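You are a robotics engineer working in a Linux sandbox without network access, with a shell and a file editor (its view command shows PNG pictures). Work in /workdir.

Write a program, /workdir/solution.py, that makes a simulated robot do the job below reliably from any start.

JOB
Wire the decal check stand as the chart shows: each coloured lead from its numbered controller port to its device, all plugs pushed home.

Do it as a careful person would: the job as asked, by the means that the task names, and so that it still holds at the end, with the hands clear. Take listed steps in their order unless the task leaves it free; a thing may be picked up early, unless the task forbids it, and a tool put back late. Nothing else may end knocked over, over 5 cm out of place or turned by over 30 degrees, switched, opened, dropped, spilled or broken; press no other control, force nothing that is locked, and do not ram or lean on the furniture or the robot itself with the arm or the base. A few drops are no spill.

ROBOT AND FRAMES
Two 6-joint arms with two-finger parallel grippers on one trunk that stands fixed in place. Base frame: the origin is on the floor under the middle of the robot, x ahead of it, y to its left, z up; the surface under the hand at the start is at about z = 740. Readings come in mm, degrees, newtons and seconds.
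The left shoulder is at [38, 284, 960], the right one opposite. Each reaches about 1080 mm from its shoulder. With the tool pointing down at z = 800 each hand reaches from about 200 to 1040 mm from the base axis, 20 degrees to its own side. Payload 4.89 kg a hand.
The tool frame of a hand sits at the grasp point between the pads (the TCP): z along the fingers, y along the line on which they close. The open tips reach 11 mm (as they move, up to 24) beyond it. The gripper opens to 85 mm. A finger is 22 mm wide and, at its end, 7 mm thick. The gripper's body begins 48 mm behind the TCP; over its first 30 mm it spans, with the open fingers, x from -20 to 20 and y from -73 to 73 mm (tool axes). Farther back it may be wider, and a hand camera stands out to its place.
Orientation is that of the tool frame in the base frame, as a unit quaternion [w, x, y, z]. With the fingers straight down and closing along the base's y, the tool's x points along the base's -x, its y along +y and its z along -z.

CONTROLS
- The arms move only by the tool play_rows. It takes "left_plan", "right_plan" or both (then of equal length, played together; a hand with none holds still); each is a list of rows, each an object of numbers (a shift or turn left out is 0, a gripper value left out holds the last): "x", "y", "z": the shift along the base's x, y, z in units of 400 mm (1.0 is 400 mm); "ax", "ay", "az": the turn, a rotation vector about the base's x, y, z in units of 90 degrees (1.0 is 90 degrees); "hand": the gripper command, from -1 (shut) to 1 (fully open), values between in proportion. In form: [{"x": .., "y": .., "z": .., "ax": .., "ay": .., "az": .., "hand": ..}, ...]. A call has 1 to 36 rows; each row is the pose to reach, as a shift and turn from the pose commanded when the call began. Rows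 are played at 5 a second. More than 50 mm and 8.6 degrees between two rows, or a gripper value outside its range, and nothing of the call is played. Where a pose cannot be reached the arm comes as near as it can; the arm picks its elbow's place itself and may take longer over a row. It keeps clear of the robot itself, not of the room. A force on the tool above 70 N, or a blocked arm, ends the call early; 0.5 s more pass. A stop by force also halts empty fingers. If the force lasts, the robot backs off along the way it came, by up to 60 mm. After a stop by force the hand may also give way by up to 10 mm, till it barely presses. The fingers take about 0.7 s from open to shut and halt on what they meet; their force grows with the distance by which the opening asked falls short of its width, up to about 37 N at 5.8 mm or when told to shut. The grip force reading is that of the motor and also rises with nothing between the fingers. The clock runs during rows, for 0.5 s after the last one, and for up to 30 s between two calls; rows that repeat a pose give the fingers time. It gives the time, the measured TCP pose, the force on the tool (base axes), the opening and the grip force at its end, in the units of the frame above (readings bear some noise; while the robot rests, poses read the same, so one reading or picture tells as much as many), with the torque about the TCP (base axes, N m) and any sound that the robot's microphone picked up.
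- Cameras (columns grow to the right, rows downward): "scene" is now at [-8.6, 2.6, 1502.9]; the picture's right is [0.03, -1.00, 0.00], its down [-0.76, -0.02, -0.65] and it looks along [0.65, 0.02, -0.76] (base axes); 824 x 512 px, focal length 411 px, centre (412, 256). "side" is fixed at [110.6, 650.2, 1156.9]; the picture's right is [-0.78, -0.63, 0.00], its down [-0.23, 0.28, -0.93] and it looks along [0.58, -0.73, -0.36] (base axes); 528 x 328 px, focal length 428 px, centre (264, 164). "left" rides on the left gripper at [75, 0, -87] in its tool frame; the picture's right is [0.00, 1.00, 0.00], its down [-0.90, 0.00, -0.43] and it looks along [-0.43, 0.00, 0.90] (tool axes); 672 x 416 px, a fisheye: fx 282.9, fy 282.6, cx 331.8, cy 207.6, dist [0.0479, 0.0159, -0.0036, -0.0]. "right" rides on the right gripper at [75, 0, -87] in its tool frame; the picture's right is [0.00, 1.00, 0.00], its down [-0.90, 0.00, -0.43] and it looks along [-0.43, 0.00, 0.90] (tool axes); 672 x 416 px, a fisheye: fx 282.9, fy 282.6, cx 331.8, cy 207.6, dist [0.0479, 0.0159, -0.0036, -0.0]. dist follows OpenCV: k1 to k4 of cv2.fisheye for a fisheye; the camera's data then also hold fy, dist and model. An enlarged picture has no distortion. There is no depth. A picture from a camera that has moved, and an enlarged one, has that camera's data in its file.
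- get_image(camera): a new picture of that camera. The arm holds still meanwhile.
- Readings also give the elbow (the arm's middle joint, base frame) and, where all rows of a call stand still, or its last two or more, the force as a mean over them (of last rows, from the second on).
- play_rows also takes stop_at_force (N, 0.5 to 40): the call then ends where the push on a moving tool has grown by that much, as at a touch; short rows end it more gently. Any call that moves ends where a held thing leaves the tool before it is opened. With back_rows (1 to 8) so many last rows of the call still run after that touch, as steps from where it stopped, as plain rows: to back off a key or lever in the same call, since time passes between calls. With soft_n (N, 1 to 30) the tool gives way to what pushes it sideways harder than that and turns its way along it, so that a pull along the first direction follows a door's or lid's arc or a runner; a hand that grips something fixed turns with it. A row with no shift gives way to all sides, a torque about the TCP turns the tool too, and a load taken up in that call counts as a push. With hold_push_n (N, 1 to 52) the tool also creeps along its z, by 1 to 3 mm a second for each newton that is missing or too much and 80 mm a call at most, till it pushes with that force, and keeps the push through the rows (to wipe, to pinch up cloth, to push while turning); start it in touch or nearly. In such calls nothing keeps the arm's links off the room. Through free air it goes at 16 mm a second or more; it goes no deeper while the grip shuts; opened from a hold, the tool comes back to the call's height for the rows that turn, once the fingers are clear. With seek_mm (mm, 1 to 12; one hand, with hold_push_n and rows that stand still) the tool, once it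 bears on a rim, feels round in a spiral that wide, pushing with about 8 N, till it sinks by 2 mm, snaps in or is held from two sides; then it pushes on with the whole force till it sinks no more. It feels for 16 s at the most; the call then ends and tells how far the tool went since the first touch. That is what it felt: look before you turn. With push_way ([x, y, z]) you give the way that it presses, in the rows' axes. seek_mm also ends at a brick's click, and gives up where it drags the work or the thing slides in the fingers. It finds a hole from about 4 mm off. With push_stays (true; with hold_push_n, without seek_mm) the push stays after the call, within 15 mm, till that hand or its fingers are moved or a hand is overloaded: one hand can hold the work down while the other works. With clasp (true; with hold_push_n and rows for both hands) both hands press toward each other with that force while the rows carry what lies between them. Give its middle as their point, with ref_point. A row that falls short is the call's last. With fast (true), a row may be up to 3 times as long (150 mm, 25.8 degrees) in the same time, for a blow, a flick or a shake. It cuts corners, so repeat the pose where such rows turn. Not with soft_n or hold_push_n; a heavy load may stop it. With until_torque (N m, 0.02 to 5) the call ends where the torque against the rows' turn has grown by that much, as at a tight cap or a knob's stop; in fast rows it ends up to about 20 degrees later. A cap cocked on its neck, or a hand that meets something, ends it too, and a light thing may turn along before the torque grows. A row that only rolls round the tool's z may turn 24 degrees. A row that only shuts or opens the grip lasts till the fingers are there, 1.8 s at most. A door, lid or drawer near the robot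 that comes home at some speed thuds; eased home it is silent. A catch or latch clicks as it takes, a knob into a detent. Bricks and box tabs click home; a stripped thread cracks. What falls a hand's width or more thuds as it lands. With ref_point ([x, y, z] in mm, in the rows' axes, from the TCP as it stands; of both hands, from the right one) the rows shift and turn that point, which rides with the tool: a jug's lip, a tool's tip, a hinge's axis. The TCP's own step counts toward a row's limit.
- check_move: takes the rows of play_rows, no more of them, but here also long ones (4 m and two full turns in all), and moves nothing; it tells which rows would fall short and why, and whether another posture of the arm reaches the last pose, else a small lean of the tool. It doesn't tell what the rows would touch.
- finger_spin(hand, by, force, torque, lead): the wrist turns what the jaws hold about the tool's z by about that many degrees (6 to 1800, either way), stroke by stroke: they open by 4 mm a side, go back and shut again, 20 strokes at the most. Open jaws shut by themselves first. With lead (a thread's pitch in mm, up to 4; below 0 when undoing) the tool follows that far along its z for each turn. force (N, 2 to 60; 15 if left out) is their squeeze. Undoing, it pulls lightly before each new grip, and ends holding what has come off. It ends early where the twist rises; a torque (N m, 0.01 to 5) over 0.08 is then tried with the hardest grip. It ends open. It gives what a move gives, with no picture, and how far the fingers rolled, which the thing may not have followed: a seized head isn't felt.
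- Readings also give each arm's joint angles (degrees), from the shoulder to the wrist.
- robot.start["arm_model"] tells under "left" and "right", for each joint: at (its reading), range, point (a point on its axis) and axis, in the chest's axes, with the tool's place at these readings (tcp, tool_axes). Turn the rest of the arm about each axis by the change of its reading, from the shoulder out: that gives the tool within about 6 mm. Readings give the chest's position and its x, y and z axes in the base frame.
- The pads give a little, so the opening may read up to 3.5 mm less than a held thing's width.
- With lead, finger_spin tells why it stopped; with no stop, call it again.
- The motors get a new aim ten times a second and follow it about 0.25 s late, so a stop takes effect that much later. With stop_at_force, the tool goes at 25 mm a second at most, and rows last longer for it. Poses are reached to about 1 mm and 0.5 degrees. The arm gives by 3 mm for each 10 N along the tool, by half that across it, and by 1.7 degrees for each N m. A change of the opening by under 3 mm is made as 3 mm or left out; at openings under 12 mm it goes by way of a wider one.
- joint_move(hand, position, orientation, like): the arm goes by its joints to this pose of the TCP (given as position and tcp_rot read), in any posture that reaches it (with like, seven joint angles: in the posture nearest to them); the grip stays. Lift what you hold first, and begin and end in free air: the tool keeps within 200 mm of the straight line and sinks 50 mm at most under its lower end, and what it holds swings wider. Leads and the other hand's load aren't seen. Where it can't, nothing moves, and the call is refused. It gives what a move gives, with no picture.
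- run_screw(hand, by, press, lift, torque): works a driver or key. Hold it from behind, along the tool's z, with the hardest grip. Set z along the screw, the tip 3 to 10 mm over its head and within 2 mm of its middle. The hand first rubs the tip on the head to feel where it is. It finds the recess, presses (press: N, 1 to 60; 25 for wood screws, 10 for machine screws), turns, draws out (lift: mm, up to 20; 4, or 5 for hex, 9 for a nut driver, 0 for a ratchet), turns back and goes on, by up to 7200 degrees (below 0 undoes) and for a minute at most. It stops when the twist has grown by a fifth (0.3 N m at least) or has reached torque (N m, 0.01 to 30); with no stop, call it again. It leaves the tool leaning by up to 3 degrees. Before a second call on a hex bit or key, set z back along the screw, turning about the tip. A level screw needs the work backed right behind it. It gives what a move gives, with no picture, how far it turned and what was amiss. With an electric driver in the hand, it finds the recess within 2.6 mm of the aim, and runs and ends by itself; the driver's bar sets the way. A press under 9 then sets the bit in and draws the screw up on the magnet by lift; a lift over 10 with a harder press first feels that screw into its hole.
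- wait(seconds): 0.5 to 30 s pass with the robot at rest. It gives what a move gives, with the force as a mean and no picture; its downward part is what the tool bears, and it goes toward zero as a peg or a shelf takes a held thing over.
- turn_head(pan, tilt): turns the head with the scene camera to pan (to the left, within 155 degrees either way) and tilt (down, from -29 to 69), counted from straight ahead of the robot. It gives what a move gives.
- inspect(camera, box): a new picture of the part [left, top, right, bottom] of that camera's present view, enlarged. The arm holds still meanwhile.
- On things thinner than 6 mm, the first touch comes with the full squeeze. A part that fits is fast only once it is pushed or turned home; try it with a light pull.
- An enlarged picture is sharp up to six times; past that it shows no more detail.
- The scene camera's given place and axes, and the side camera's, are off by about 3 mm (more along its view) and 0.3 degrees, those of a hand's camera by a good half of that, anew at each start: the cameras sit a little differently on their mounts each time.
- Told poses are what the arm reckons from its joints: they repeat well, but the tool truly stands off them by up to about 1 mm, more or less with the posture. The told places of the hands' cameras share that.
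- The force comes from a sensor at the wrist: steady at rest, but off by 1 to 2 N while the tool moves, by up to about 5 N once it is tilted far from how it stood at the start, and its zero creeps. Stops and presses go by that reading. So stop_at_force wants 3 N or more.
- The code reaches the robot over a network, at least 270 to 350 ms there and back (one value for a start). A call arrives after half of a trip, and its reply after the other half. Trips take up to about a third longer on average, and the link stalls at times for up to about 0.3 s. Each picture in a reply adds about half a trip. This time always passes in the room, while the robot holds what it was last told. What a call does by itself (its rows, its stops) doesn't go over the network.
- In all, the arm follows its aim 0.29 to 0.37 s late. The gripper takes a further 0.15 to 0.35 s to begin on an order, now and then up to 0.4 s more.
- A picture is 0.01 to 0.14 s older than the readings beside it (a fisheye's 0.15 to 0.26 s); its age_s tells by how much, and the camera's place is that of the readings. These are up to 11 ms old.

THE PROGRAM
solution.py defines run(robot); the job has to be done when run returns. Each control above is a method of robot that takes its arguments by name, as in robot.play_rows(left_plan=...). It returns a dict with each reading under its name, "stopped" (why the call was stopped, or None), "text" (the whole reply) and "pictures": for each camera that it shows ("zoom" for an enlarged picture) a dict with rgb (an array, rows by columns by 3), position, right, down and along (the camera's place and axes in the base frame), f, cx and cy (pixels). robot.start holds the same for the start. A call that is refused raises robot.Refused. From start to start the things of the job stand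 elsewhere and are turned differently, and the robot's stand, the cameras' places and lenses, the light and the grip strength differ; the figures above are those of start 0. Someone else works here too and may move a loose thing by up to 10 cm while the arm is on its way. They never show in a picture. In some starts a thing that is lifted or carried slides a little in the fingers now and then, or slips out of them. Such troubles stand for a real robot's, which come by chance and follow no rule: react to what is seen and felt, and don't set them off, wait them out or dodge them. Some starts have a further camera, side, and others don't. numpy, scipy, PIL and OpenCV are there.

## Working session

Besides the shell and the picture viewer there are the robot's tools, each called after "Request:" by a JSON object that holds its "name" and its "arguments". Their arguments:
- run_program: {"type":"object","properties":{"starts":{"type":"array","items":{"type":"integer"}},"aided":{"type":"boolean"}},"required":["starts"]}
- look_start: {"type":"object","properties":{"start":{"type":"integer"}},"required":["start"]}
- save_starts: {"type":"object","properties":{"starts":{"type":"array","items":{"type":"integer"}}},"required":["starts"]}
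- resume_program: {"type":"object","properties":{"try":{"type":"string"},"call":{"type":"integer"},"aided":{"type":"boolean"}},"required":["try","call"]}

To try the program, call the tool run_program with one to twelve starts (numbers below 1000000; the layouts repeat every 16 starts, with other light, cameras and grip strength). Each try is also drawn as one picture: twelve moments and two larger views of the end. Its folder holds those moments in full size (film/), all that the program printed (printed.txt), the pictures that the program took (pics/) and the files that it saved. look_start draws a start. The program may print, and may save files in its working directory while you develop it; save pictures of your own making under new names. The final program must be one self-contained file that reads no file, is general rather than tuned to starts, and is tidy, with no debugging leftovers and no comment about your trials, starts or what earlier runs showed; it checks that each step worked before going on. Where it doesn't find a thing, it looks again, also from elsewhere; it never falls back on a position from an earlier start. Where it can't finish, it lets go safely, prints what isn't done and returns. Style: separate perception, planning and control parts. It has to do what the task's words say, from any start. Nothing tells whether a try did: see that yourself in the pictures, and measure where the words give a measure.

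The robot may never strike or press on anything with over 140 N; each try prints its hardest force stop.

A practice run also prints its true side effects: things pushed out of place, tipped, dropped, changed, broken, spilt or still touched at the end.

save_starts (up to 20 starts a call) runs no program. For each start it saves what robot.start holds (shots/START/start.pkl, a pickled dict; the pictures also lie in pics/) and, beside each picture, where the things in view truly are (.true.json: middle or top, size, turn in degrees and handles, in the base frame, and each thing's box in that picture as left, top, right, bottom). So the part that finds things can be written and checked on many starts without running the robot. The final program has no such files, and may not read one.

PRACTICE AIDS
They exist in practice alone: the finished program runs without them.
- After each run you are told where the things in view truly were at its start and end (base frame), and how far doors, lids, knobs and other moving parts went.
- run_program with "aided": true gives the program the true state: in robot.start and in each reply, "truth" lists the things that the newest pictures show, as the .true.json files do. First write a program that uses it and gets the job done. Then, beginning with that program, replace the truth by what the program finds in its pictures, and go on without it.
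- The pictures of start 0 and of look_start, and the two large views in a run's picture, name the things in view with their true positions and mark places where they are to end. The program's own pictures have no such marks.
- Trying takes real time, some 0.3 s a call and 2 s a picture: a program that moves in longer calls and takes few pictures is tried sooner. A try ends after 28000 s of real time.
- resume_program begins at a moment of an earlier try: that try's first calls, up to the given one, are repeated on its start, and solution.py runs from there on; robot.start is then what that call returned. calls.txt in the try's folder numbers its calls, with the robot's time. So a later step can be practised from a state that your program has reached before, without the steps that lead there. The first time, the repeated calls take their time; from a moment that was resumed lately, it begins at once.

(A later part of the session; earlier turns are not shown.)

```bash
cd /workdir && sed -n 420,860p solution.py
```

```text
    bars = chart_bars(image)
    if len(bars) != len(HUES):
        return None
    drops = np.diff([right[1] for _, _, right in bars])
    slots = np.r_[0, np.cumsum(np.round(drops / np.median(drops)))].astype(int)
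    if slots[-1] >= PORT_COUNT:
        return None
    ends = np.polyfit(slots, [np.r_[left, right] for _, left, right in bars], 2)

    def row_darkness(slot, start, stop):
        """A strip along a row, from `start` to `stop` bar lengths beyond the bar's right end."""
        left, right = np.polyval(ends, slot).reshape(2, 2)
        down = np.polyval(ends, slot + 0.5)[2:] - np.polyval(ends, slot - 0.5)[2:]
        grid = (right + np.linspace(start, stop, 420)[None, :, None] * (right - left)
                + np.linspace(-0.42, 0.42, 64)[:, None, None] * down).astype(np.float32)
        return darkness(cv2.remap(image, grid[..., 0], grid[..., 1], cv2.INTER_LINEAR,
                                  borderMode=cv2.BORDER_REPLICATE), 15)

    free = [s for s in range(slots[-1] - PORT_COUNT + 1, PORT_COUNT) if s not in slots]
    white = max(free, key=lambda s: np.median(row_darkness(s, -0.8, -0.2), axis=1).max())
    rows = sorted([(white, "white"), *zip(slots, (bar[0] for bar in bars))])
    chart = [(colour, lettering(row_darkness(slot, 0.025, 0.86))) for slot, colour in rows]
    return None if any(name is None for _, name in chart) else chart


def assign_colours(stand, chart, labels):
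    """Give each port its lead's colour by matching the chart's names to the devices' labels."""
    if chart is None or any(label is None for label in labels):
        return False
    likeness = np.array([[max(np.sum(name * np.roll(label, shift, 1)) for shift in range(-2, 3))
                          - 2.0 * (port.kind != device.kind)
                          for device, label in zip(stand.devices, labels)]
                         for port, (_, name) in zip(stand.controller, chart)])
    rows, cols = linear_sum_assignment(-likeness)
    if likeness[rows, cols].min() < -1 or likeness[rows, cols].mean() < 0.45:
        return False
    for row, col in zip(rows, cols):
        stand.controller[row].colour = stand.devices[col].colour = chart[row][0]
    return True


# ---------------------------------------------------------------------------- perception: the hand cameras

def finger_edges():
    """Points on the outline of the wide open fingers, and the ways outward from them, in tool axes."""
    edges = (((9.5, 43.5, 9.4), (9.5, 48.0, 9.4), (0.6, 0, 0.8), 10),
             ((5, 42.5, 10.3), (-5, 42.5, 10.3), (0, -1, 0), 10),
             ((-11, 42.5, 3), (-11, 42.5, -18), (0, -1, 0), 14))
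    points = np.vstack([np.linspace(start, stop, count) for start, stop, _, count in edges])
    ways = np.vstack([np.tile(way, (count, 1)) for _, _, way, count in edges])
    return np.vstack([points, points * [1, -1, 1]]), np.vstack([ways, ways * [1, -1, 1]])


def camera_error(views):
    """How far a hand's camera sits from its told place (tool axes), by where it sees the fingers.

    `views` holds (picture, tool position, tool rotation).
    """
    points, ways = finger_edges()
    greys = [np.log(cv2.GaussianBlur(picture.rgb.mean(2), (0, 0), 0.8) + 60) for picture, _, _ in views]

    def contrast(errors):
        total = 0.0
        for (picture, position, rotation), grey in zip(views, greys):
            outside, inside = (
                ndimage.map_coordinates(grey, picture.project(
                    position + (points + side * ways - errors[:, None]) @ rotation.as_matrix().T).T[::-1], order=1)
                for side in (0.4, -0.4))
            total = total + np.minimum(outside - inside, 0.5).mean(0)
        return total

    best = np.zeros(3)
    for reach, step in ((6.0, 0.5), (0.7, 0.1)):
        line = np.arange(-reach, reach + step / 2, step)
        errors = best + np.stack(np.meshgrid(line, line, line), -1).reshape(-1, 3)
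        best = errors[contrast(errors).argmax()]
    return best


# ---------------------------------------------------------------------------- perception: plugs and cords

@dataclass(eq=False)
class Plug:
    colour: str
    kind: Kind
    place: np.ndarray           # the middle of its body
    axes: np.ndarray            # rows: towards its nose, left, up
    score: float = 0.0

    @property
    def yaw(self):
        return yaw_of(self.axes[0])

    @property
    def tip(self):
        return self.place + (BODY_LENGTH / 2 + self.kind.nose) * self.axes[0]

    @property
    def tail(self):
        return self.place - (BODY_LENGTH / 2 + SLEEVE_LENGTH) * self.axes[0]


@lru_cache(maxsize=None)
def plug_parts(kind):
    """The corners of a plug's convex parts (body, sleeve, start of the cord, nose) in its own axes."""
    angles = np.linspace(0, 2 * np.pi, 16, endpoint=False)

    def rings(*sections):
        return np.vstack([np.c_[np.full(16, x), r * np.cos(angles), r * np.sin(angles)] for x, r in sections])

    end, radius = BODY_LENGTH / 2, BODY_HEIGHT / 2
    if kind.flat:
        ball = rings(*((3 * np.sin(a), 3 * np.cos(a)) for a in np.radians([-90, -60, -30, 0, 30, 60, 90])))
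        body = np.vstack([ball + corner for corner in block_corners(
            np.zeros(3), 0, (3 - end, end - 3), (3 - kind.width / 2, kind.width / 2 - 3), (3 - radius, radius - 3))])
    else:
        body = rings((end, radius), (1.7 - end, radius), (0.5 - end, radius - 0.5), (-end, radius - 1.7))
    tail, half = -end - SLEEVE_LENGTH, 6.0 if kind.flat else 2.8
    return (body, rings((-end, 4.5), (tail, 3.0)), rings((tail, CORD_WIDTH / 2), (tail - 20, CORD_WIDTH / 2)),
            block_corners(np.zeros(3), 0, (end, end + kind.nose), (-half, half), (-2.5, 2.5)))


def draw_plug(sheet, eye, plug, with_nose=False):
    """How much of each cell of the sheet the plug covers, as seen from `eye`."""
    fine = 3
    image = np.zeros((sheet.shape[0] * fine, sheet.shape[1] * fine), np.uint8)
    for part in plug_parts(plug.kind)[:None if with_nose else -1]:
        rows, cols = sheet.cell(sheet.behind(plug.place + part @ plug.axes, eye))
        corners = np.round((np.c_[cols, rows] * fine + fine // 2) * 16).astype(np.int32)
        cv2.fillConvexPoly(image, cv2.convexHull(corners), 255, shift=4)
    return cv2.resize(image, sheet.shape[::-1], interpolation=cv2.INTER_AREA).astype(np.float32) / 255


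def match_plug(likeness, sheet, eye, guess, reach, blur):
    """The guess shifted along the sheet, by `reach` (ahead, aside) at most, to where it fits best."""
    normal = np.cross(sheet.first, sheet.second)
    aside = unit(np.cross(normal, guess.axes[0]))
    frame = sheet.behind(guess.place, eye), np.cross(aside, normal), aside
    span = np.array([[-40.0, 30.0], [-20.0, 20.0]])
    inner = Sheet(*frame, *span, sheet.step)
    outer = Sheet(*frame, *(span + np.outer(reach, [-1, 1])), sheet.step)
    shape = draw_plug(inner, eye, guess)
    outline = shape - cv2.GaussianBlur(shape, (0, 0), blur / sheet.step, borderType=cv2.BORDER_REPLICATE)
    patch = sheet.read(likeness, outer.points())
    scores = (cv2.matchTemplate(patch, outline / np.sum(outline * shape), cv2.TM_CCORR)
              * cv2.matchTemplate(patch, shape / shape.sum(), cv2.TM_CCORR))
    row, col = np.unravel_index(scores.argmax(), scores.shape)
    return replace(guess, place=guess.place + outer.point(row, col) - inner.corner, score=float(scores[row, col]))


@dataclass(eq=False)
class LooseEnd:
    """A plug that isn't plugged in, its half of the cord, and the leads that lie on that."""
    plug: Plug
    cord: np.ndarray
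    crossings: list = ()

    def stump(self, length):
        return replace(self, cord=self.cord[:int(length / CORD_STEP)])


class Obstacles:
    """The cells of a level sheet over which something lies or hangs, in layers.

    "all" is everything, "plugs" what the fingers can't stay above, "fast" the cords that are plugged in,
    and "raised" those parts of them that the fingers could catch.
    """

    def __init__(self, sheet, **layers):
        self.sheet, self.layers = sheet, {name: layer.astype(np.float32) for name, layer in layers.items()}
        self.clearance = cv2.distanceTransform((~layers["all"]).astype(np.uint8), cv2.DIST_L2, 3) * sheet.step

    def area(self, place, yaw, ahead, aside, layer="all"):
        points = level_sheet(place, yaw, ahead, aside, 1.0).points()
        return int(np.sum(self.sheet.read(self.layers[layer], points) > 0.5))

    def distance(self, points):
        return self.sheet.read(self.clearance, points, outside=50.0)


class TableView:
    """The leads in front of the stand as one picture shows them on a level sheet."""

    def __init__(self, picture, sheet, stand, least_gap=-6.0):
        self.eye, self.sheet, self.stand = picture.position, sheet, stand
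        self.known = []         # the loose plugs, whose grey noses can't be told by their colour
        points = sheet.points()
        image = picture.sample(points)
        seen = ndimage.minimum_filter(image.max(2) > 12, 5) & (stand.gap(points) > least_gap)
        image = cv2.GaussianBlur(image, (0, 0), 0.6)
        grey = np.median(image[seen], axis=0) if seen.any() else np.ones(3)
        self.likeness = colour_likeness(image, grey)
        for likeness in self.likeness.values():
            likeness *= seen & (self.wide(likeness) < 0.1)
        tinted = ndimage.maximum_filter(sum(self.likeness.values()), 3) > 0.2
        self.likeness["white"] = self.whiteness(image.mean(2), seen & ~tinted) * (image.mean(2) > 0.85 * grey.mean())
        self.leads = np.minimum(sum(self.likeness.values()), 1)

    def wide(self, image):
        """The image without the bright things that are as narrow as plugs."""
        return cv2.morphologyEx(image, cv2.MORPH_OPEN, np.ones((self.sheet.cells(36),) * 2))

    def whiteness(self, grey, plain):
        """Narrow things that are brighter than the table round them (0..1); `plain` is what has no hue."""
        stride = self.sheet.cells(4)
        coarse = np.where(ndimage.minimum_filter(plain, self.sheet.cells(5)), grey, 255)[::stride, ::stride]
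        table = cv2.resize(ndimage.median_filter(coarse, int(64 / stride / self.sheet.step) | 1), grey.shape[::-1])
        table = np.maximum(table, self.wide(grey))
        expected = np.minimum(0.16 * table, np.maximum(0.6 * (255 - table), 6))
        return np.clip(((grey - table) / (expected + 1e-3) - 0.3) / 0.5, 0, 1) * plain

    def match(self, guess, turns, reach):
        """The best fit near a guess; another lead's cord may lie on a part of the plug."""
        evidence = 0.7 * self.likeness[guess.colour] + 0.3 * self.leads
        return max((match_plug(evidence, self.sheet, self.eye, replace(guess, axes=level_axes(guess.yaw + turn)),
                               reach, 3.0) for turn in turns), key=lambda plug: plug.score)

    def plugs(self, colour, kind):
        """The plugs of one colour, the clearest first."""
        size = self.sheet.cells(11)
        filled = cv2.GaussianBlur(cv2.blur(self.likeness[colour], (size, size)), (0, 0), 2.5 / self.sheet.step)
        found = []
        for _ in range(5):
            row, col = np.unravel_index(filled.argmax(), filled.shape)
            if filled[row, col] < 0.45:
                break
            cv2.circle(filled, (int(col), int(row)), self.sheet.cells(8), 0, -1)
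            guess = Plug(colour, kind, self.sheet.point(row, col), level_axes(0))
            rough = self.match(guess, range(0, 360, 15), (16, 5))
            plug = self.match(rough, [way + turn for way in (0, 180) for turn in range(-12, 13, 3)], (8, 3))
            if plug.score > 0.15 and all(np.linalg.norm(plug.place - other.place) > 11 for other in found):
                found.append(plug)
                filled[ndimage.maximum_filter(draw_plug(self.sheet, self.eye, plug) > 0, 5)] = 0
        return sorted(found, key=lambda plug: -plug.score)

    def follow(self, colour, start, yaw, length, doubt=2.0):
        """The points of a cord on the sheet, from near `start` on, as far as it can be seen."""
        own = cv2.GaussianBlur(self.likeness[colour], (0, 0), 1.0 / self.sheet.step)
        evidence = np.maximum(own, 0.4 * self.leads)
        turns = np.arange(-24.0, 25.0, 6.0)
        offsets = np.arange(-doubt, doubt + 0.5)
        paths = self.sheet.behind(start, self.eye) + offsets[:, None, None] * heading(yaw + 90)
        yaws, scores = np.full(len(offsets), float(yaw)), -0.05 * np.abs(offsets)
        for _ in range(int(length / CORD_STEP)):
            parents = np.repeat(np.arange(len(yaws)), len(turns))
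            scores = (scores[:, None] - 0.25 * (turns / 24) ** 2).ravel()
            yaws = (yaws[:, None] + turns).ravel()
            ends = paths[parents, -1] + CORD_STEP * heading(yaws)
            scores += self.sheet.read(evidence, ends)
            order = np.argsort(-scores)
            states = np.round(np.c_[ends[:, :2], yaws / 12]) @ [1e7, 1e3, 1]
            kept = order[np.sort(np.unique(states[order], return_index=True)[1])[:120]]
            paths = np.concatenate([paths[parents[kept]], ends[kept, None]], axis=1)
            yaws, scores = yaws[kept], scores[kept]
        seen = np.r_[0, np.flatnonzero(self.sheet.read(own, paths[0]) > 0.3)]
        lost = np.flatnonzero(np.diff(seen) * CORD_STEP > 34)
        return paths[0, :seen[lost[0] if len(lost) else -1] + 1]

    def cord(self, plug, length=CORD_LENGTH / 2):
        return self.follow(plug.colour, plug.tail, plug.yaw + 180, length)

    def touches(self, colours, points):
        """At which of the points a lead of one of these colours passes."""
        likeness = sum((self.likeness[colour] for colour in colours), np.zeros(self.sheet.shape))
        return self.sheet.read(cv2.blur(likeness, (self.sheet.cells(13),) * 2), points) > 0.16

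    def beside(self, colour, place, yaw):
        """How far to the left of a place a cord passes that runs along `yaw`; 0 if none is seen."""
        strip, offsets = level_sheet(place, yaw, (-8, 8), (-16, 16), 0.5), np.linspace(-16, 16, 65)
        profile = ndimage.gaussian_filter1d(self.sheet.read(self.likeness[colour], strip.points()).mean(0), 3)
        return offsets[np.argmax(profile * (1 - (offsets / 30) ** 2))] if profile.max() > 0.3 else 0.0

    def on_table(self, cord):
        """Where the points of a traced cord are, if it lies flat."""
        return level_sheet((TABLE_Z + CORD_WIDTH / 2) * UP, 0, (0, 0), (0, 0), 1).behind(cord, self.eye)

    def crossings(self, plug, cord):
        """Where other leads lie on a plug or its cord: (how far behind the plug's tail, their colour)."""
        colour, body = plug.colour, BODY_LENGTH + SLEEVE_LENGTH - 4
        line, marks = np.vstack([plug.tail + body * plug.axes[0], cord]), np.r_[-body, np.arange(len(cord)) * CORD_STEP]
        along = np.arange(marks[0], marks[-1] + 1)
        points = np.stack([np.interp(along, marks, axis) for axis in line.T], axis=-1)
        hidden = self.sheet.read(ndimage.maximum_filter(self.likeness[colour], self.sheet.cells(2)), points) < 0.5
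        found = []
        for other in set(COLOURS) - {colour}:
            over = hidden & self.touches([other], points) & (self.sheet.read(self.likeness[other], points) > 0.4)
            found += [(distance, other) for distance in along[over & ~np.r_[over[1:], False]]]
        return sorted(found)

    def hidden_end(self, plug):
        """A guess at the lead's other end, from where the cord of this plug is last seen; or None."""
        cord = self.cord(plug, CORD_LENGTH)[::-1]
        unseen = CORD_LENGTH - len(cord) * CORD_STEP
        if unseen > CORD_LENGTH / 2:
            return None
        axes = level_axes(yaw_of(cord[0] - cord[6]))
        place = cord[0] + (unseen + SLEEVE_LENGTH + BODY_LENGTH / 2) * axes[0]
        return LooseEnd(replace(plug, place=place, axes=axes, score=0.0), cord[:len(cord) // 2])

    def loose_ends(self):
        """For each colour that has free ports, the loose ends that are seen or guessed."""
        stand, loose = self.stand, {}
        taken = [self.sheet.behind(stand.home(port).place, self.eye) for port in stand.ports if port.done]
        for colour in filter(stand.free, COLOURS):
            free = stand.free(colour)
            plugs = [plug for plug in self.plugs(colour, free[0].kind)
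                     if all(np.linalg.norm(place - plug.place) > 20 for place in taken)][:len(free)]
            cords = [self.cord(plug) for plug in plugs]
            ends = [LooseEnd(plug, cord, self.crossings(plug, cord)) for plug, cord in zip(plugs, cords)]
            if len(free) == 1 and not ends:
                ends += filter(None, [self.hidden_end(stand.home(stand.seated(colour)[0]))])
            if ends:
                loose[colour] = ends
                self.known += plugs
        return loose

    def lines(self, lines, width):
        image = np.zeros(self.sheet.shape, np.uint8)
        cells = [np.round(np.c_[self.sheet.cell(line)[::-1]]).astype(np.int32) for line in lines]
        return cv2.polylines(image, cells, False, 1, self.sheet.cells(width)) > 0

    def obstacles(self, *ends):
        """All that may lie or hang in the fingers' way, but for these ends of one lead."""
        sheet = self.sheet
        plugs = sum(draw_plug(sheet, self.eye, end.plug, True) for end in ends) > 0.5
        mine = self.lines([end.cord for end in ends], 8) | ndimage.maximum_filter(plugs, sheet.cells(5))
        speck, white = np.ones((int(2 / sheet.step),) * 2), self.likeness["white"]
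        white_lead = ndimage.binary_opening((white > 0.4) & ~mine, speck)
        gleam = (white > 0.2) & ~ndimage.maximum_filter(white_lead, sheet.cells(12))
        own = mine & (gleam | (self.likeness[ends[0].plug.colour] > 0.2))
        things = ndimage.binary_opening((self.leads > 0.4) & ~own, speck)
        noses = self.lines([[other.place, other.tip - 2 * other.axes[0]] for other in self.known if other.score > 0.25
                            and all(np.linalg.norm(other.place - end.plug.place) > 9 for end in ends)], 4)
        hanging = things & (sum(self.likeness[c] * bool(self.stand.seated(c)) for c in COLOURS) > 0.3)
        points = sheet.points()
        sag = np.clip((self.stand.gap(points) - 60) / 110, 0, 1)
        disc = cv2.getStructuringElement(cv2.MORPH_ELLIPSE, (sheet.cells(10),) * 2)
        bulky = (cv2.morphologyEx(things.astype(np.uint8), cv2.MORPH_OPEN, disc) > 0) | (noses & ~mine)
        blocked, raised = bulky.copy(), hanging & ndimage.maximum_filter(plugs, 3)
        for height in np.arange(2.0, PORT_HEIGHT + 1, 3.5):
            points[..., 2] = TABLE_Z + height
            mask = things if height < 10 else hanging
            there = sheet.read(mask.astype(np.float32), sheet.behind(points, self.eye)) > 0.5
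            blocked |= there & (height <= PORT_HEIGHT - 17 * sag)
            raised |= there & (10 < height) & (np.abs(height - PORT_HEIGHT + 4 + 26 * sag) < 4)
        return Obstacles(sheet, all=blocked, plugs=bulky, fast=hanging, raised=raised)


def find_held_plug(picture, guess):
    """The plug between the fingers, by its edges; it may have slid or tipped in their plane."""
    sheet = Sheet(guess.place, guess.axes[0], guess.axes[1], (-56, 46), (-24, 24), 0.25)
    image = cv2.GaussianBlur(picture.sample(sheet.points()), (0, 0), 1.0)
    if guess.colour == "white":
        strength = np.log(image.mean(2) + 10) / 0.03
    else:
        chroma = np.ptp(image, axis=2) * colour_likeness(image, np.percentile(image, 70, axis=(0, 1)))[guess.colour]
        strength = np.log(chroma + 25) / 0.15
    edges = np.tanh(strength - cv2.GaussianBlur(strength, (0, 0), 0.8 / sheet.step))
    edges[np.abs((sheet.points() - guess.place) @ guess.axes[1]) > guess.kind.width / 2 - 1.5] = 0
    fits = []
    for pitch in np.arange(-30, 31, 1.0):
        axes = Rotation.from_rotvec(-pitch * guess.axes[1], degrees=True).apply(guess.axes)
        plug = match_plug(0.5 + edges / 2, sheet, picture.position, replace(guess, axes=axes), (12, 1), 0.8)
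        doubt = (pitch / 60) ** 2 + (np.linalg.norm(plug.place - guess.place) / 25) ** 2
        fits.append((plug.score * (1 - doubt), plug))
    return max(fits, key=lambda fit: fit[0])[1]


# ---------------------------------------------------------------------------- planning: poses and reach

LEAN = 3.0                  # keeps the wrist back from the devices
FINGER_WIDTH = 22.0
FINGER_THICKNESS = 7.0      # at the tip
FINGER_BACK = 5.0           # by which a finger is thicker just above its tip
FINGER_REACH = 24.0         # of the nearly shut tips beyond the TCP
ARM_AXES = {"left": np.array([60.0, 420.0]), "right": np.array([60.0, -420.0])}      # about which the arms swing
LEAST_REACH = 305.0         # from that axis, with the tool pointing down
MOST_REACH = {790.0: 920.0, 860.0: 910.0, 940.0: 888.0, 1120.0: 790.0}                # by the TCP's height
LYING_Z = TABLE_Z + BODY_HEIGHT / 2


@dataclass
class Pose:
    position: np.ndarray
    yaw: float
    lean: float = LEAN

    @property
    def rotation(self):
        return tool_rotation(self.yaw, self.lean)

    def shifted(self, shift):
        return replace(self, position=self.position + shift)

    def at_height(self, z):
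        return self.shifted((z - self.position[2]) * UP)

    def towards(self, other, part):
        return Pose(*(mine + part * (its - mine) for mine, its in
                      ((self.position, other.position), (self.yaw, other.yaw), (self.lean, other.lean))))


def pose_of_tips(place, yaw, lean=LEAN):
    """The pose that puts the middle of the nearly shut finger tips at a place."""
    return Pose(place - tool_rotation(yaw, lean).apply([0, 0, FINGER_REACH]), yaw, lean)


def in_tool(plug, position, rotation):
    return replace(plug, place=rotation.inv().apply(plug.place - position), axes=rotation.inv().apply(plug.axes))


def in_room(held, position, rotation):
    return replace(held, place=position + rotation.apply(held.place), axes=rotation.apply(held.axes))


def aim_plug(held, tip, yaw, pitch=0.0):
    """The pose that holds a plug along `yaw`, nose up by `pitch`, with its tip at a place; `held` is in tool axes."""
    lean = float(np.clip(np.degrees(np.arctan2(held.axes[0, 2], -held.axes[0, 0])) + pitch, -6, 22))
    return Pose(tip - tool_rotation(yaw, lean).apply(held.tip), yaw, lean)


def spare_reach(hand, places):
    """How far the places lie within the ring in which a hand can work."""
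    distance = np.linalg.norm(places[..., :2] - ARM_AXES[hand], axis=-1)
    return np.minimum(MOST_REACH[790.0] - distance, distance - LEAST_REACH)


def shared_reach(*places):
    """The spare reach of the hand that is best for all these places (or arrays of places)."""
    spare = [np.broadcast_arrays(*(spare_reach(hand, place) for place in places)) for hand in HANDS]
    return np.min(spare, axis=1).max(axis=0)


def best_hand(*places):
    return max(HANDS, key=lambda hand: min(spare_reach(hand, place) for place in places))


def within_reach(hand, pose):
    """A pose in free air, drawn in as far as the arm needs it."""
    out = np.r_[pose.position[:2] - ARM_AXES[hand], 0]
    most = np.interp(pose.position[2], list(MOST_REACH), list(MOST_REACH.values()))
```

```bash
cd /workdir && sed -n 860,1300p solution.py
```

```text
    most = np.interp(pose.position[2], list(MOST_REACH), list(MOST_REACH.values()))
    return pose.shifted(out * (np.clip(np.linalg.norm(out), LEAST_REACH, most) / np.linalg.norm(out) - 1))


def wrist_yaw(hand, place, yaw):
    """The yaw, counted the way round that the wrist can turn to it."""
    out = place[:2] - ARM_AXES[hand]
    bearing = yaw_of(out) + (-10 if hand == "right" else 10)
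    return bearing + wrap(yaw - bearing)


# ---------------------------------------------------------------------------- planning: grasps

PINCH_OPENING = 15.0
LITTLE = 4                  # mm2 of clutter that count as none


@dataclass
class Grasp:
    """How the fingers take a plug or a cord; it isn't `free` if they would be stopped or take more."""
    pose: Pose
    opening: float
    free: bool = True
    cost: float = 0.0
    cord_index: int = 0         # the point of the cord that is pinched


def hand_has_room(stand, place, yaw):
    """Whether a hand that reaches down here keeps off the stand and the plugs in it."""
    turn, gap = np.radians(yaw - stand.yaw), stand.gap(place)
    if gap < 24 + 33 * abs(np.sin(turn)) + 70 * max(-np.cos(turn), 0):
        return False
    return all(np.hypot(max(gap - 28, 0), stand.side(place) - stand.side(port.place)) > 38
               for port in stand.ports if port.done)


def easy_yaw(stand, yaw):
    """This yaw or its opposite, whichever faces the stand."""
    return stand.yaw + wrap(2 * (yaw - stand.yaw)) / 2


def finger_zone(opening):
    """Along and across: what the fingers land on or sweep together."""
    along, across = FINGER_WIDTH / 2 + 1.5, opening / 2 + FINGER_THICKNESS + 1.5
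    return (-along, along), (-across, across)


def grasp_plug(stand, obstacles, plug, ahead, yaw):
    """The best grasp so far ahead of a plug's middle; the tips stay above the cords that lie beside it."""
    half, along = plug.kind.width / 2, FINGER_WIDTH / 2 + 3
    on_it = obstacles.area(plug.place, plug.yaw, (ahead - along, ahead + along), (2.5 - half, half - 2.5))
    grasps = []
    for play, aside in ((6, 0), (4, 0), (5, 2.5), (5, -2.5), (2.5, 0)):
        place, opening = plug.place + [ahead, aside, 0] @ plug.axes, 2 * (half + play)
        beside, bulk = (obstacles.area(place, yaw, *finger_zone(opening), layer) for layer in ("all", "plugs"))
        grazed = obstacles.area(place, yaw, *finger_zone(opening + 2 * FINGER_BACK), "plugs")
        caught = obstacles.area(place, yaw, *finger_zone(opening - FINGER_THICKNESS), "raised")
        place[2] = TABLE_Z + (CORD_WIDTH + 0.6 if beside > LITTLE else 1.5)
        in_the_way = on_it + 3 * (bulk + caught) + 500 * (not hand_has_room(stand, place, yaw))
        cost = (0.05 * (6 - play) + 0.04 * abs(aside) + grazed / 200 + (beside > LITTLE) * (0.4 + beside / 300)
                + (in_the_way > LITTLE) * (1.5 + in_the_way / 100))
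        grasps.append(Grasp(pose_of_tips(place, yaw), opening, in_the_way <= LITTLE, cost))
    return min(grasps, key=lambda grasp: grasp.cost)


def plan_grasp(stand, obstacles, plug):
    """The grasp with which a plug is lifted and plugged in."""
    grasps = [(grasp_plug(stand, obstacles, plug, ahead, plug.yaw), ahead) for ahead in (-3.0, 1.0, -7.0)]
    grasp = min(grasps, key=lambda pair: pair[0].cost + 0.05 * abs(pair[1] + 3))[0]
    tip, tail, side = BODY_LENGTH / 2 + plug.kind.nose, -BODY_LENGTH / 2 - SLEEVE_LENGTH, plug.kind.width / 2 + 3
    on_nose = obstacles.area(plug.place, plug.yaw, (0, tip - 3), (-1.5, 1.5)) > 2 * LITTLE
    in_loop = obstacles.area(plug.place, plug.yaw, (tail, tip), (-side, side), "fast") > 10 * LITTLE
    return replace(grasp, free=False, cost=grasp.cost + 1) if on_nose or in_loop else grasp


def pinch_cord(stand, obstacles, cord, index):
    """The grasp of a cord at one of its points."""
    before, after = cord[index] - cord[index - 3], cord[index + 3] - cord[index]
    yaw = easy_yaw(stand, yaw_of(before + after))
    place = np.array([*cord[index - 2:index + 3, :2].mean(0), TABLE_Z + 0.8])
    clutter = (obstacles.area(place, yaw, *finger_zone(PINCH_OPENING))
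               + 500 * (not hand_has_room(stand, place, yaw) or stand.gap(place) > stand.room - 12))
    cost = (0.4 + index * CORD_STEP / 150 + (clutter > LITTLE) * (1.5 + clutter / 60)
            + abs(wrap(yaw_of(after) - yaw_of(before))) / 60)
    return Grasp(pose_of_tips(place, yaw, 0.0), PINCH_OPENING, clutter <= LITTLE, cost, index)


# ---------------------------------------------------------------------------- planning: moving a plug on the table

COVERED, UNCOVERED = 36.0, 48.0         # from a plug's middle to the V of a finished cord
DRAG_STEP = 5.0
NUDGE = 48.0


@dataclass
class Shift:
    """Slide a plug along the table: by itself, by the cord behind it or with the shut fingers."""
    grasp: Grasp
    way: np.ndarray
    cost: float
    lift: float = 0.0           # of the fingers in the middle of the way


@dataclass
class Step:
    """Put a loose end into its port; or else lay it at `rest` for later, or `draw` its lead out from under others."""
    end: LooseEnd
    port: Port
    rest: np.ndarray = None
    draw: Shift = None
    cost: float = 0.0


def stray(stand, places, axes):
    """How far plugs at these places, pointing along the axes, lie outside where they can be seen and taken."""
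    gap, half_width = stand.gap(places), max(abs(stand.side(port.place)) for port in stand.ports) + 55
    off_edge = np.maximum(gap, stand.gap(places - 45 * axes)) + 45 - stand.room
    near_arm = [LEAST_REACH + 15 - np.linalg.norm(places[..., :2] - axis, axis=-1) for axis in ARM_AXES.values()]
    return np.maximum([75 - gap, off_edge, np.abs(stand.side(places)) - half_width, *near_arm], 0).sum(0)


def resting_cost(stand, obstacles, colour, places, axes):
    """How badly a plug would lie at these places, pointing along the axes."""
    crowding = sum(np.maximum(room - obstacles.distance(places + ahead * axes), 0)
                   for ahead, room in ((-24, 10), (-3, 26), (22, 12)))
    taut = sum(np.maximum(np.linalg.norm(places - stand.home(port).tail, axis=-1) - CORD_LENGTH + 50, 0)
               for port in stand.seated(colour))
    return crowding / 6 + (stray(stand, places, axes) + taut) / 10


def laying_costs(view, obstacles, step, earlier, moves):
    """For each move, how badly a plug would then lie while the earlier leads are wired."""
    stand, plug, bend = view.stand, step.end.plug, step.end.cord[-1]
    places, way, home = plug.place + moves, np.linalg.norm(moves, axis=1), stand.home(step.port).place
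    cost = (resting_cost(stand, obstacles, plug.colour, places, plug.axes[0])
            + 0.3 * (way > 1) + way / 200 + (way / 170) ** 2 + np.linalg.norm(places - home, axis=1) / 1500
            + np.maximum(np.linalg.norm(plug.place - bend) - 30 - np.linalg.norm(places - bend, axis=1), 0) / 60
            + 50 * (shared_reach(places, plug.place) < 0) + (0.8 if earlier else 20) * (shared_reach(places, home) < 5))
    for colour in earlier:
        cost += np.clip((UNCOVERED - stand.off_cord(colour, places)) / 8, 0, 3.5 if stand.free(colour) else 1)
    for other in (other.place for other in view.known if other.colour != plug.colour):
        part = np.clip((places - bend) @ (other - bend) / (np.sum((places - bend) ** 2, axis=1) + 1), 0, 1)
        cost += np.maximum(28 - np.linalg.norm(bend + part[:, None] * (places - bend) - other, axis=1), 0) / 14
        cost += np.maximum(46 - np.linalg.norm(places - other, axis=1), 0) / 25
    return cost


def plan_rest(view, steps, earlier):
    """The step that lays one of a lead's plugs aside, with room left for the other; its cost is less the gain."""
    moves = level_sheet(np.zeros(3), view.stand.yaw, (-160, 160), (-320, 320), 8.0).points().reshape(-1, 3)
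    way = np.linalg.norm(moves, axis=1)
    obstacles = view.obstacles(*(step.end for step in steps))
    costs = [laying_costs(view, obstacles, step, earlier, moves) for step in steps]
    bend = np.mean([step.end.cord[-1] for step in steps], axis=0)

    def squeeze(right, left):
        """High where the plugs would lie close together or with their cord crossed."""
        apart = np.cross(right - bend, left - bend)[..., 2] / (np.linalg.norm(right - bend, axis=-1) + 1)
        return np.clip((24 - apart) / 8, 0, 3) + np.maximum(46 - np.linalg.norm(left - right, axis=-1), 0) / 15

    options = []
    for index, step in enumerate(steps):
        places, cost = step.end.plug.place + moves, costs[index] + 99 * (way < 14)
        if len(steps) == 2:
            other, turn = steps[1 - index].end.plug.place, slice(None, None, 1 - 2 * index)
            cost = cost + squeeze(*(places, other)[turn])
            best = np.argsort(cost)[:300]
            places = places[best]
            cost = cost[best] + np.min(costs[1 - index] + squeeze(*(places[:, None], other + moves)[turn]), axis=1)
        options.append(replace(step, rest=places[cost.argmin()], cost=cost.min() - np.sum(costs, axis=0)[way.argmin()]))
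    return min(options, key=lambda step: step.cost)


def trail(chain, ways):
    """Drag the first point of a chain along each of the ways; yields how the chains lie after each step."""
    links = np.linalg.norm(np.diff(chain, axis=0), axis=1)
    chains = np.repeat(chain[None], len(ways), axis=0)
    while True:
        chains[:, 0] += DRAG_STEP * ways
        for k, link in enumerate(links):
            chains[:, k + 1] = chains[:, k] + link * unit(chains[:, k + 1] - chains[:, k])
        yield chains


def shifts(stand, obstacles, end, grasp, whim):
    """For one grasp, the best shift of each length."""
    plug, cord, index = end.plug, end.cord, grasp.cord_index
    turns = np.arange(-75, 76, 15) if index else np.arange(-180, 180, 20)
    ways = heading(turns + (yaw_of(cord[index + 3] - cord[index - 3]) if index else plug.yaw))
    chain = np.vstack([cord[index:0:-2], cord[0], plug.place]) * [1, 1, 0] + LYING_Z * UP
    on_the_way = grasp.cost + 0.6 * np.sin(np.radians(turns)) ** 2 + whim(len(turns))
    for count, chains in zip(range(1, 19 if plug.score else 41), trail(chain, ways)):
        fingers = grasp.pose.position + count * DRAG_STEP * ways
        if index:
            places, axes = chains[:, -1], unit(chains[:, -1] - chains[:, -2])
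        else:
            places, axes = plug.place + count * DRAG_STEP * ways, plug.axes[0]
        on_the_way = (on_the_way + 0.04 + 0.2 * (obstacles.distance(fingers) < 13)
                      + 0.08 * (obstacles.distance(places - BODY_LENGTH / 2 * axes) < 7))
        cost = (on_the_way + resting_cost(stand, obstacles, plug.colour, places, axes)
                + np.maximum(70 - stand.gap(fingers), 0) / 10 + 9 * (shared_reach(fingers, grasp.pose.position) < 0))
        if count >= 5:
            yield Shift(grasp, count * DRAG_STEP * ways[cost.argmin()], cost.min())


def nudges(stand, obstacles, plug, yaw, whim):
    """Pushes at a plug's nose that take it out from beside another plug."""
    if obstacles.area(plug.place, plug.yaw, (-12, 12), (-24, 24), "plugs") <= LITTLE:
        return
    way = -NUDGE * plug.axes[0]
    for aside in (-3, 3):
        place = plug.tip + [FINGER_WIDTH / 2 + 4, aside, 1.5 - BODY_HEIGHT / 2] @ plug.axes
        clutter = obstacles.area(place, plug.yaw, (-NUDGE, FINGER_WIDTH / 2 + 2), (-8, 8))
        if hand_has_room(stand, place, yaw):
            cost = 2.2 + clutter / 80 + stray(stand, plug.place + way, plug.axes[0]) / 25 + whim(1)[0]
            yield Shift(Grasp(pose_of_tips(place, yaw), 0.0), way, cost)


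def whims(tries):
    """A source of random costs that grow with the tries, so that what failed isn't done the same way again."""
    chance = np.random.default_rng(tries)
    return lambda count: min(0.7 * tries, 3.0) * (chance.random(count) + chance.random())


def plan_shift(stand, near, wide, end, tries):
    """The short slide that frees a plug from what lies on or beside it.

    `near` holds the obstacles as seen from close by, `wide` those on the whole table.
    """
    plug, cord, whim = end.plug, end.cord, whims(tries)
    yaw = easy_yaw(stand, plug.yaw)
    grasps = [grasp_plug(stand, near, plug, ahead, yaw) for ahead in (-3, -11, -19, -28, 7, 15) if plug.score]
    grasps += [pinch_cord(stand, near, cord, index) for index in range(3, min(len(cord) - 3, 30), 2)]
    options = [shift for grasp in sorted(grasps, key=lambda grasp: grasp.cost)[:8]
               for shift in shifts(stand, wide, end, grasp, whim)]
    return min([*options, *nudges(stand, near, plug, yaw, whim)], key=lambda shift: shift.cost, default=None)


def plan_stretch(stand, obstacles, hand, end, tries):
    """Where to take a plug, pointing away from its cord, so that a kink in the cord is pulled out."""
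    plug, seated = end.plug, stand.seated(end.plug.colour)
    anchor = stand.home(seated[0]).tail if seated else end.cord[-1]
    ways = heading(stand.yaw + np.r_[-135:-99:5, 100:136:5])
    places = anchor * [1, 1, 0] + (CORD_LENGTH + 50) * ways + (TABLE_Z + BODY_HEIGHT + 2) * UP
    cost = (resting_cost(stand, obstacles, plug.colour, places, ways) + 50 * (spare_reach(hand, places) < 0)
            + np.linalg.norm(places - plug.place, axis=1) / 200 + whims(tries)(len(ways)))
    place, way = places[cost.argmin()], ways[cost.argmin()]
    return pose_of_tips(place, wrist_yaw(hand, place, yaw_of(way)))


# ---------------------------------------------------------------------------- planning: drawing a lead out

MOST_DRAWS = 4


def draw_by(view, obstacles, grasp, touches, whim):
    """The best pull with one grasp, to the free strip along the table's edge.

    `touches` holds, for each place where the lead touches a finished cord: that place, the way
    along the lead towards the grasp, and the length that trails from the grasp on that side.
    """
    stand, start = view.stand, grasp.pose.position
    strip = level_sheet(stand.at(stand.room - 50, 0, start[2]), stand.yaw, (0, 40), (-460, 460), 20.0)
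    goals = strip.points().reshape(-1, 3)
    paths, lengths = np.linspace(start, goals, 60), np.linalg.norm(goals - start, axis=1)

    def among_cords(points):
        return np.clip(1 - np.min([stand.off_cord(colour, points) for colour in stand.finished()], axis=0) / 25, 0, 1)

    def snagging(place, way, length):
        """High where the lead is pulled round the cord, or would still lie among the finished ones."""
        out = unit((goals - place) * [1, 1, 0])
        trailing = np.linspace(goals, goals - (length + 50) * out, 12)
        left_in = np.maximum(length + 70 - np.linalg.norm(goals - place, axis=1), 0)
        return 1.8 * np.maximum(0.7 - out @ way, 0) + (left_in + among_cords(trailing).mean(0) * length) / 70

    rough = 0.002 + 0.03 * among_cords(paths) + 0.01 * (obstacles.distance(paths) < 13)
    cost = (grasp.cost + lengths * rough.mean(0) + np.max([snagging(*touch) for touch in touches], axis=0)
            + np.maximum(35 - obstacles.distance(goals), 0) / 12 + stray(stand, goals, np.zeros(3)) / 10
            + 3 * view.touches(stand.finished(), paths).any(0) + whim(len(goals))
            + 50 * (shared_reach(goals, start) < 0) + 50 * (lengths < 50))
    return Shift(grasp, goals[cost.argmin()] - start, cost.min(), BODY_HEIGHT)


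def plan_draw(view, ends, tries):
    """The pull that takes a loose lead out from under or through the finished cords; None if it lies clear of them."""
    stand, whim, touches = view.stand, whims(tries), []
    for end in ends:
        line = np.vstack([end.plug.tail, end.cord])
        for k in np.flatnonzero(view.touches(stand.finished(), line))[::3]:
            inward = line[min(k + 3, len(line) - 1)] - (line[k - 3] if k > 3 else end.plug.place)
            touches.append((end, k, line[k], unit(inward * [1, 1, 0])))
    if not touches:
        return None
    others, options = view.obstacles(*ends), []
    for end in ends:
        obstacles, cord, yaw = view.obstacles(end), view.on_table(end.cord), easy_yaw(stand, end.plug.yaw)
        grasps = [grasp_plug(stand, obstacles, end.plug, ahead, yaw) for ahead in (-3, -11, 5)]
        for grasp in grasps + [pinch_cord(stand, obstacles, cord, k) for k in range(4, len(cord) - 3, 3)]:
            along = grasp.cord_index * CORD_STEP
            seen_from_grasp = [(place, inward, CORD_LENGTH - along) if other is not end
                               else (place, inward, along) if k <= grasp.cord_index
                               else (place, -inward, CORD_LENGTH - along) for other, k, place, inward in touches]
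            grasp.cost += 0.5 * bool(along) - along / 150 + 3 * (not grasp.free)
            options.append(draw_by(view, others, grasp, seen_from_grasp, whim))
    return min(options, key=lambda shift: shift.cost)


# ---------------------------------------------------------------------------- planning: the order

@dataclass
class Record:
    """The order of the leads as last planned, and for each port what has been tried with its plug."""
    order: tuple = ()
    setbacks: Counter = field(default_factory=Counter)
    shifts: Counter = field(default_factory=Counter)
    rests: Counter = field(default_factory=Counter)
    draws: Counter = field(default_factory=Counter)         # by colour

    def tries(self, port):
        return self.setbacks[port] + self.shifts[port] + max(self.rests[port] - 3, 0)


def plan_order(stand, loose, record):
    """The leads' colours in the order that has the fewest plugs moved aside and takes upper leads first."""
    places = level_sheet(stand.at(0, 0, LYING_Z), stand.yaw, (-stand.room, 0), (-500, 500), 10.0).points()
    places = places[stray(stand, places, heading(stand.yaw)) == 0]
    uncovered = {colour: stand.off_cord(colour, places) > UNCOVERED for colour in COLOURS}
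    clear = {colour: cdist(places, np.vstack([np.vstack([end.plug.place, end.cord]) for end in ends])).min(1) > 26
             for colour, ends in loose.items()}
    finished = stand.finished()
    covering = {end: {colour for colour in loose if stand.off_cord(colour, end.plug.place) < COVERED}
                for ends in loose.values() for end in ends}

    @lru_cache(maxsize=None)
    def moving_cost(end, earlier, lying):
        free = np.all([uncovered[colour] for colour in (*earlier, *finished)]
                      + [clear[colour] for colour in lying - {end.plug.colour}], axis=0)
        way = np.linalg.norm(places[free] - end.plug.place, axis=1).min(initial=200)
        return 0.5 + way / 200 + (way / 100) ** 2

    def order_cost(order):
        ports = stand.free(order[0])
        cost = (1.2 * max(min(map(record.tries, ports)) - 2, 0) - 6 * (len(ports) == 1)
                - 1.5 * (order == tuple(filter(loose.get, record.order))))
        for turn, colour in enumerate(order):
            for end in loose[colour]:
                moved_at = [k for k in range(turn) if order[k] in covering[end]]
                if moved_at:
                    cost += moving_cost(end, frozenset(order[:turn]), frozenset(order[moved_at[0]:]))
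                cost += sum(1.4 - distance / 200 + 2 * (distance < 10) for distance, other in end.crossings
                            if other in order[turn:])
        return cost

    return min(permutations(loose), key=order_cost)


def pair_up(stand, ends):
    """A step to its port for each end of a lead, such that the cord needn't cross itself."""
    ports = stand.free(ends[0].plug.colour)
    if len(ends) < len(ports):
        ports.sort(key=lambda port: np.linalg.norm(port.place - ends[0].plug.place))
    ends = sorted(ends, key=lambda end: stand.side(end.cord[len(end.cord) // 2:]).mean())
    return [Step(end, port) for end, port in zip(ends, ports)]


def plug_in_cost(view, step, other):
    """Low for the end that is easy to take, near its port, and whose cord won't come over the other plug."""
    stand, end, plug = view.stand, step.end, step.end.plug
    grasp = plan_grasp(stand, view.obstacles(end.stump(80)), plug)
    cost = (min(grasp.cost, 2.0) + np.linalg.norm(plug.place - step.port.place) / 400
            + 2 * (plug.score < 0.2) + 1.0 * (shared_reach(plug.place, stand.home(step.port).place) < 0))
    if other is not step:
        cord = stand.home(step.port).tail - 45 * heading(stand.yaw) - end.cord[-1]
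        to_the_left = (other.end.plug.place - end.cord[-1]) @ heading(yaw_of(cord) + 90)
        its_side = np.sign(stand.side(other.port.place) - stand.side(step.port.place))
        cost += np.clip((30 - to_the_left * its_side) / 12, 0, 3)
    return cost


def draw_step(view, steps, first, record):
    """The step that draws a lead out, or None: the first lead, or a threaded one that the first would shut in."""
    stand = view.stand
    for colour in sorted(steps, key=lambda colour: colour != first):
        ends, draws = [step.end for step in steps[colour]], record.draws[colour]
        threaded = all(view.touches(stand.finished(), end.cord).any() for end in ends)
        if len(ends) == len(steps[first]) == 2 and draws < MOST_DRAWS and (colour == first or threaded):
            draw = plan_draw(view, ends, draws)
            if draw and (colour == first or draw.cost < 3 and stand.off_cord(first, draw.grasp.pose.position) < 25):
                return replace(steps[colour][0], draw=draw)
    return None


def plan_step(view, record):
    """The next step, or None: plug the first lead in, once it lies free and the plugs it would cover are laid aside."""
    stand, loose = view.stand, view.loose_ends()
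    if not loose:
        return None
    order = record.order = plan_order(stand, loose, record)
    steps = {colour: pair_up(stand, ends) for colour, ends in loose.items()}
    pair, step = steps[order[0]], draw_step(view, steps, order[0], record)
    if step is not None:
        return step
    rests = [plan_rest(view, steps[colour], set(COLOURS) - set(order[turn:])) for turn, colour in enumerate(order)
             if turn and all(step.end.plug.score > 0.25 and record.rests[step.port] < 3 for step in steps[colour])
             and any(stand.off_cord(order[0], step.end.plug.place) < COVERED for step in steps[colour])]
    if any(step.cost < -0.2 for step in rests):
        return min(rests, key=lambda step: step.cost)
    step, _ = min(zip(pair, pair[::-1]), key=lambda two: plug_in_cost(view, *two) + 0.7 * record.tries(two[0].port))
    return step if shared_reach(step.end.plug.place, stand.home(step.port).place) >= 0 else plan_rest(view, pair, ())


# ---------------------------------------------------------------------------- control

WIDE_OPEN = 85.0
FREE_STEP, CARRY_STEP, TURN_STEP = 45.0, 20.0, 8.0      # for each row
MOST_ROWS = 36
GIVE = 0.32                 # of the arm, in mm for each newton


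class Setback(Exception):
    """A step did not work; the job looks again and goes on."""


class Body:
    """The robot's arms, grippers and cameras."""

    def __init__(self, robot):
        self.robot = robot
        self.readings = dict(robot.start)
        self.aims = {hand: self.measured(hand) for hand in HANDS}      # as commanded: position, rotation
        self.poses = {hand: Pose(np.zeros(3), 0.0) for hand in HANDS}
        self.camera_errors = {camera: np.zeros(3) for camera in ("scene", *HANDS)}
        self.grip_boxes = {}
        for hand in HANDS:
            self.take_over(hand)
            position, rotation = self.aims[hand]
            corners = block_corners(np.zeros(3), 0, (-45, 50), (-26, 26), (19,))
            self.grip_boxes[hand] = Picture(robot.start["pictures"][hand]).box_round(position + rotation.apply(corners))

    def call(self, name, **arguments):
```

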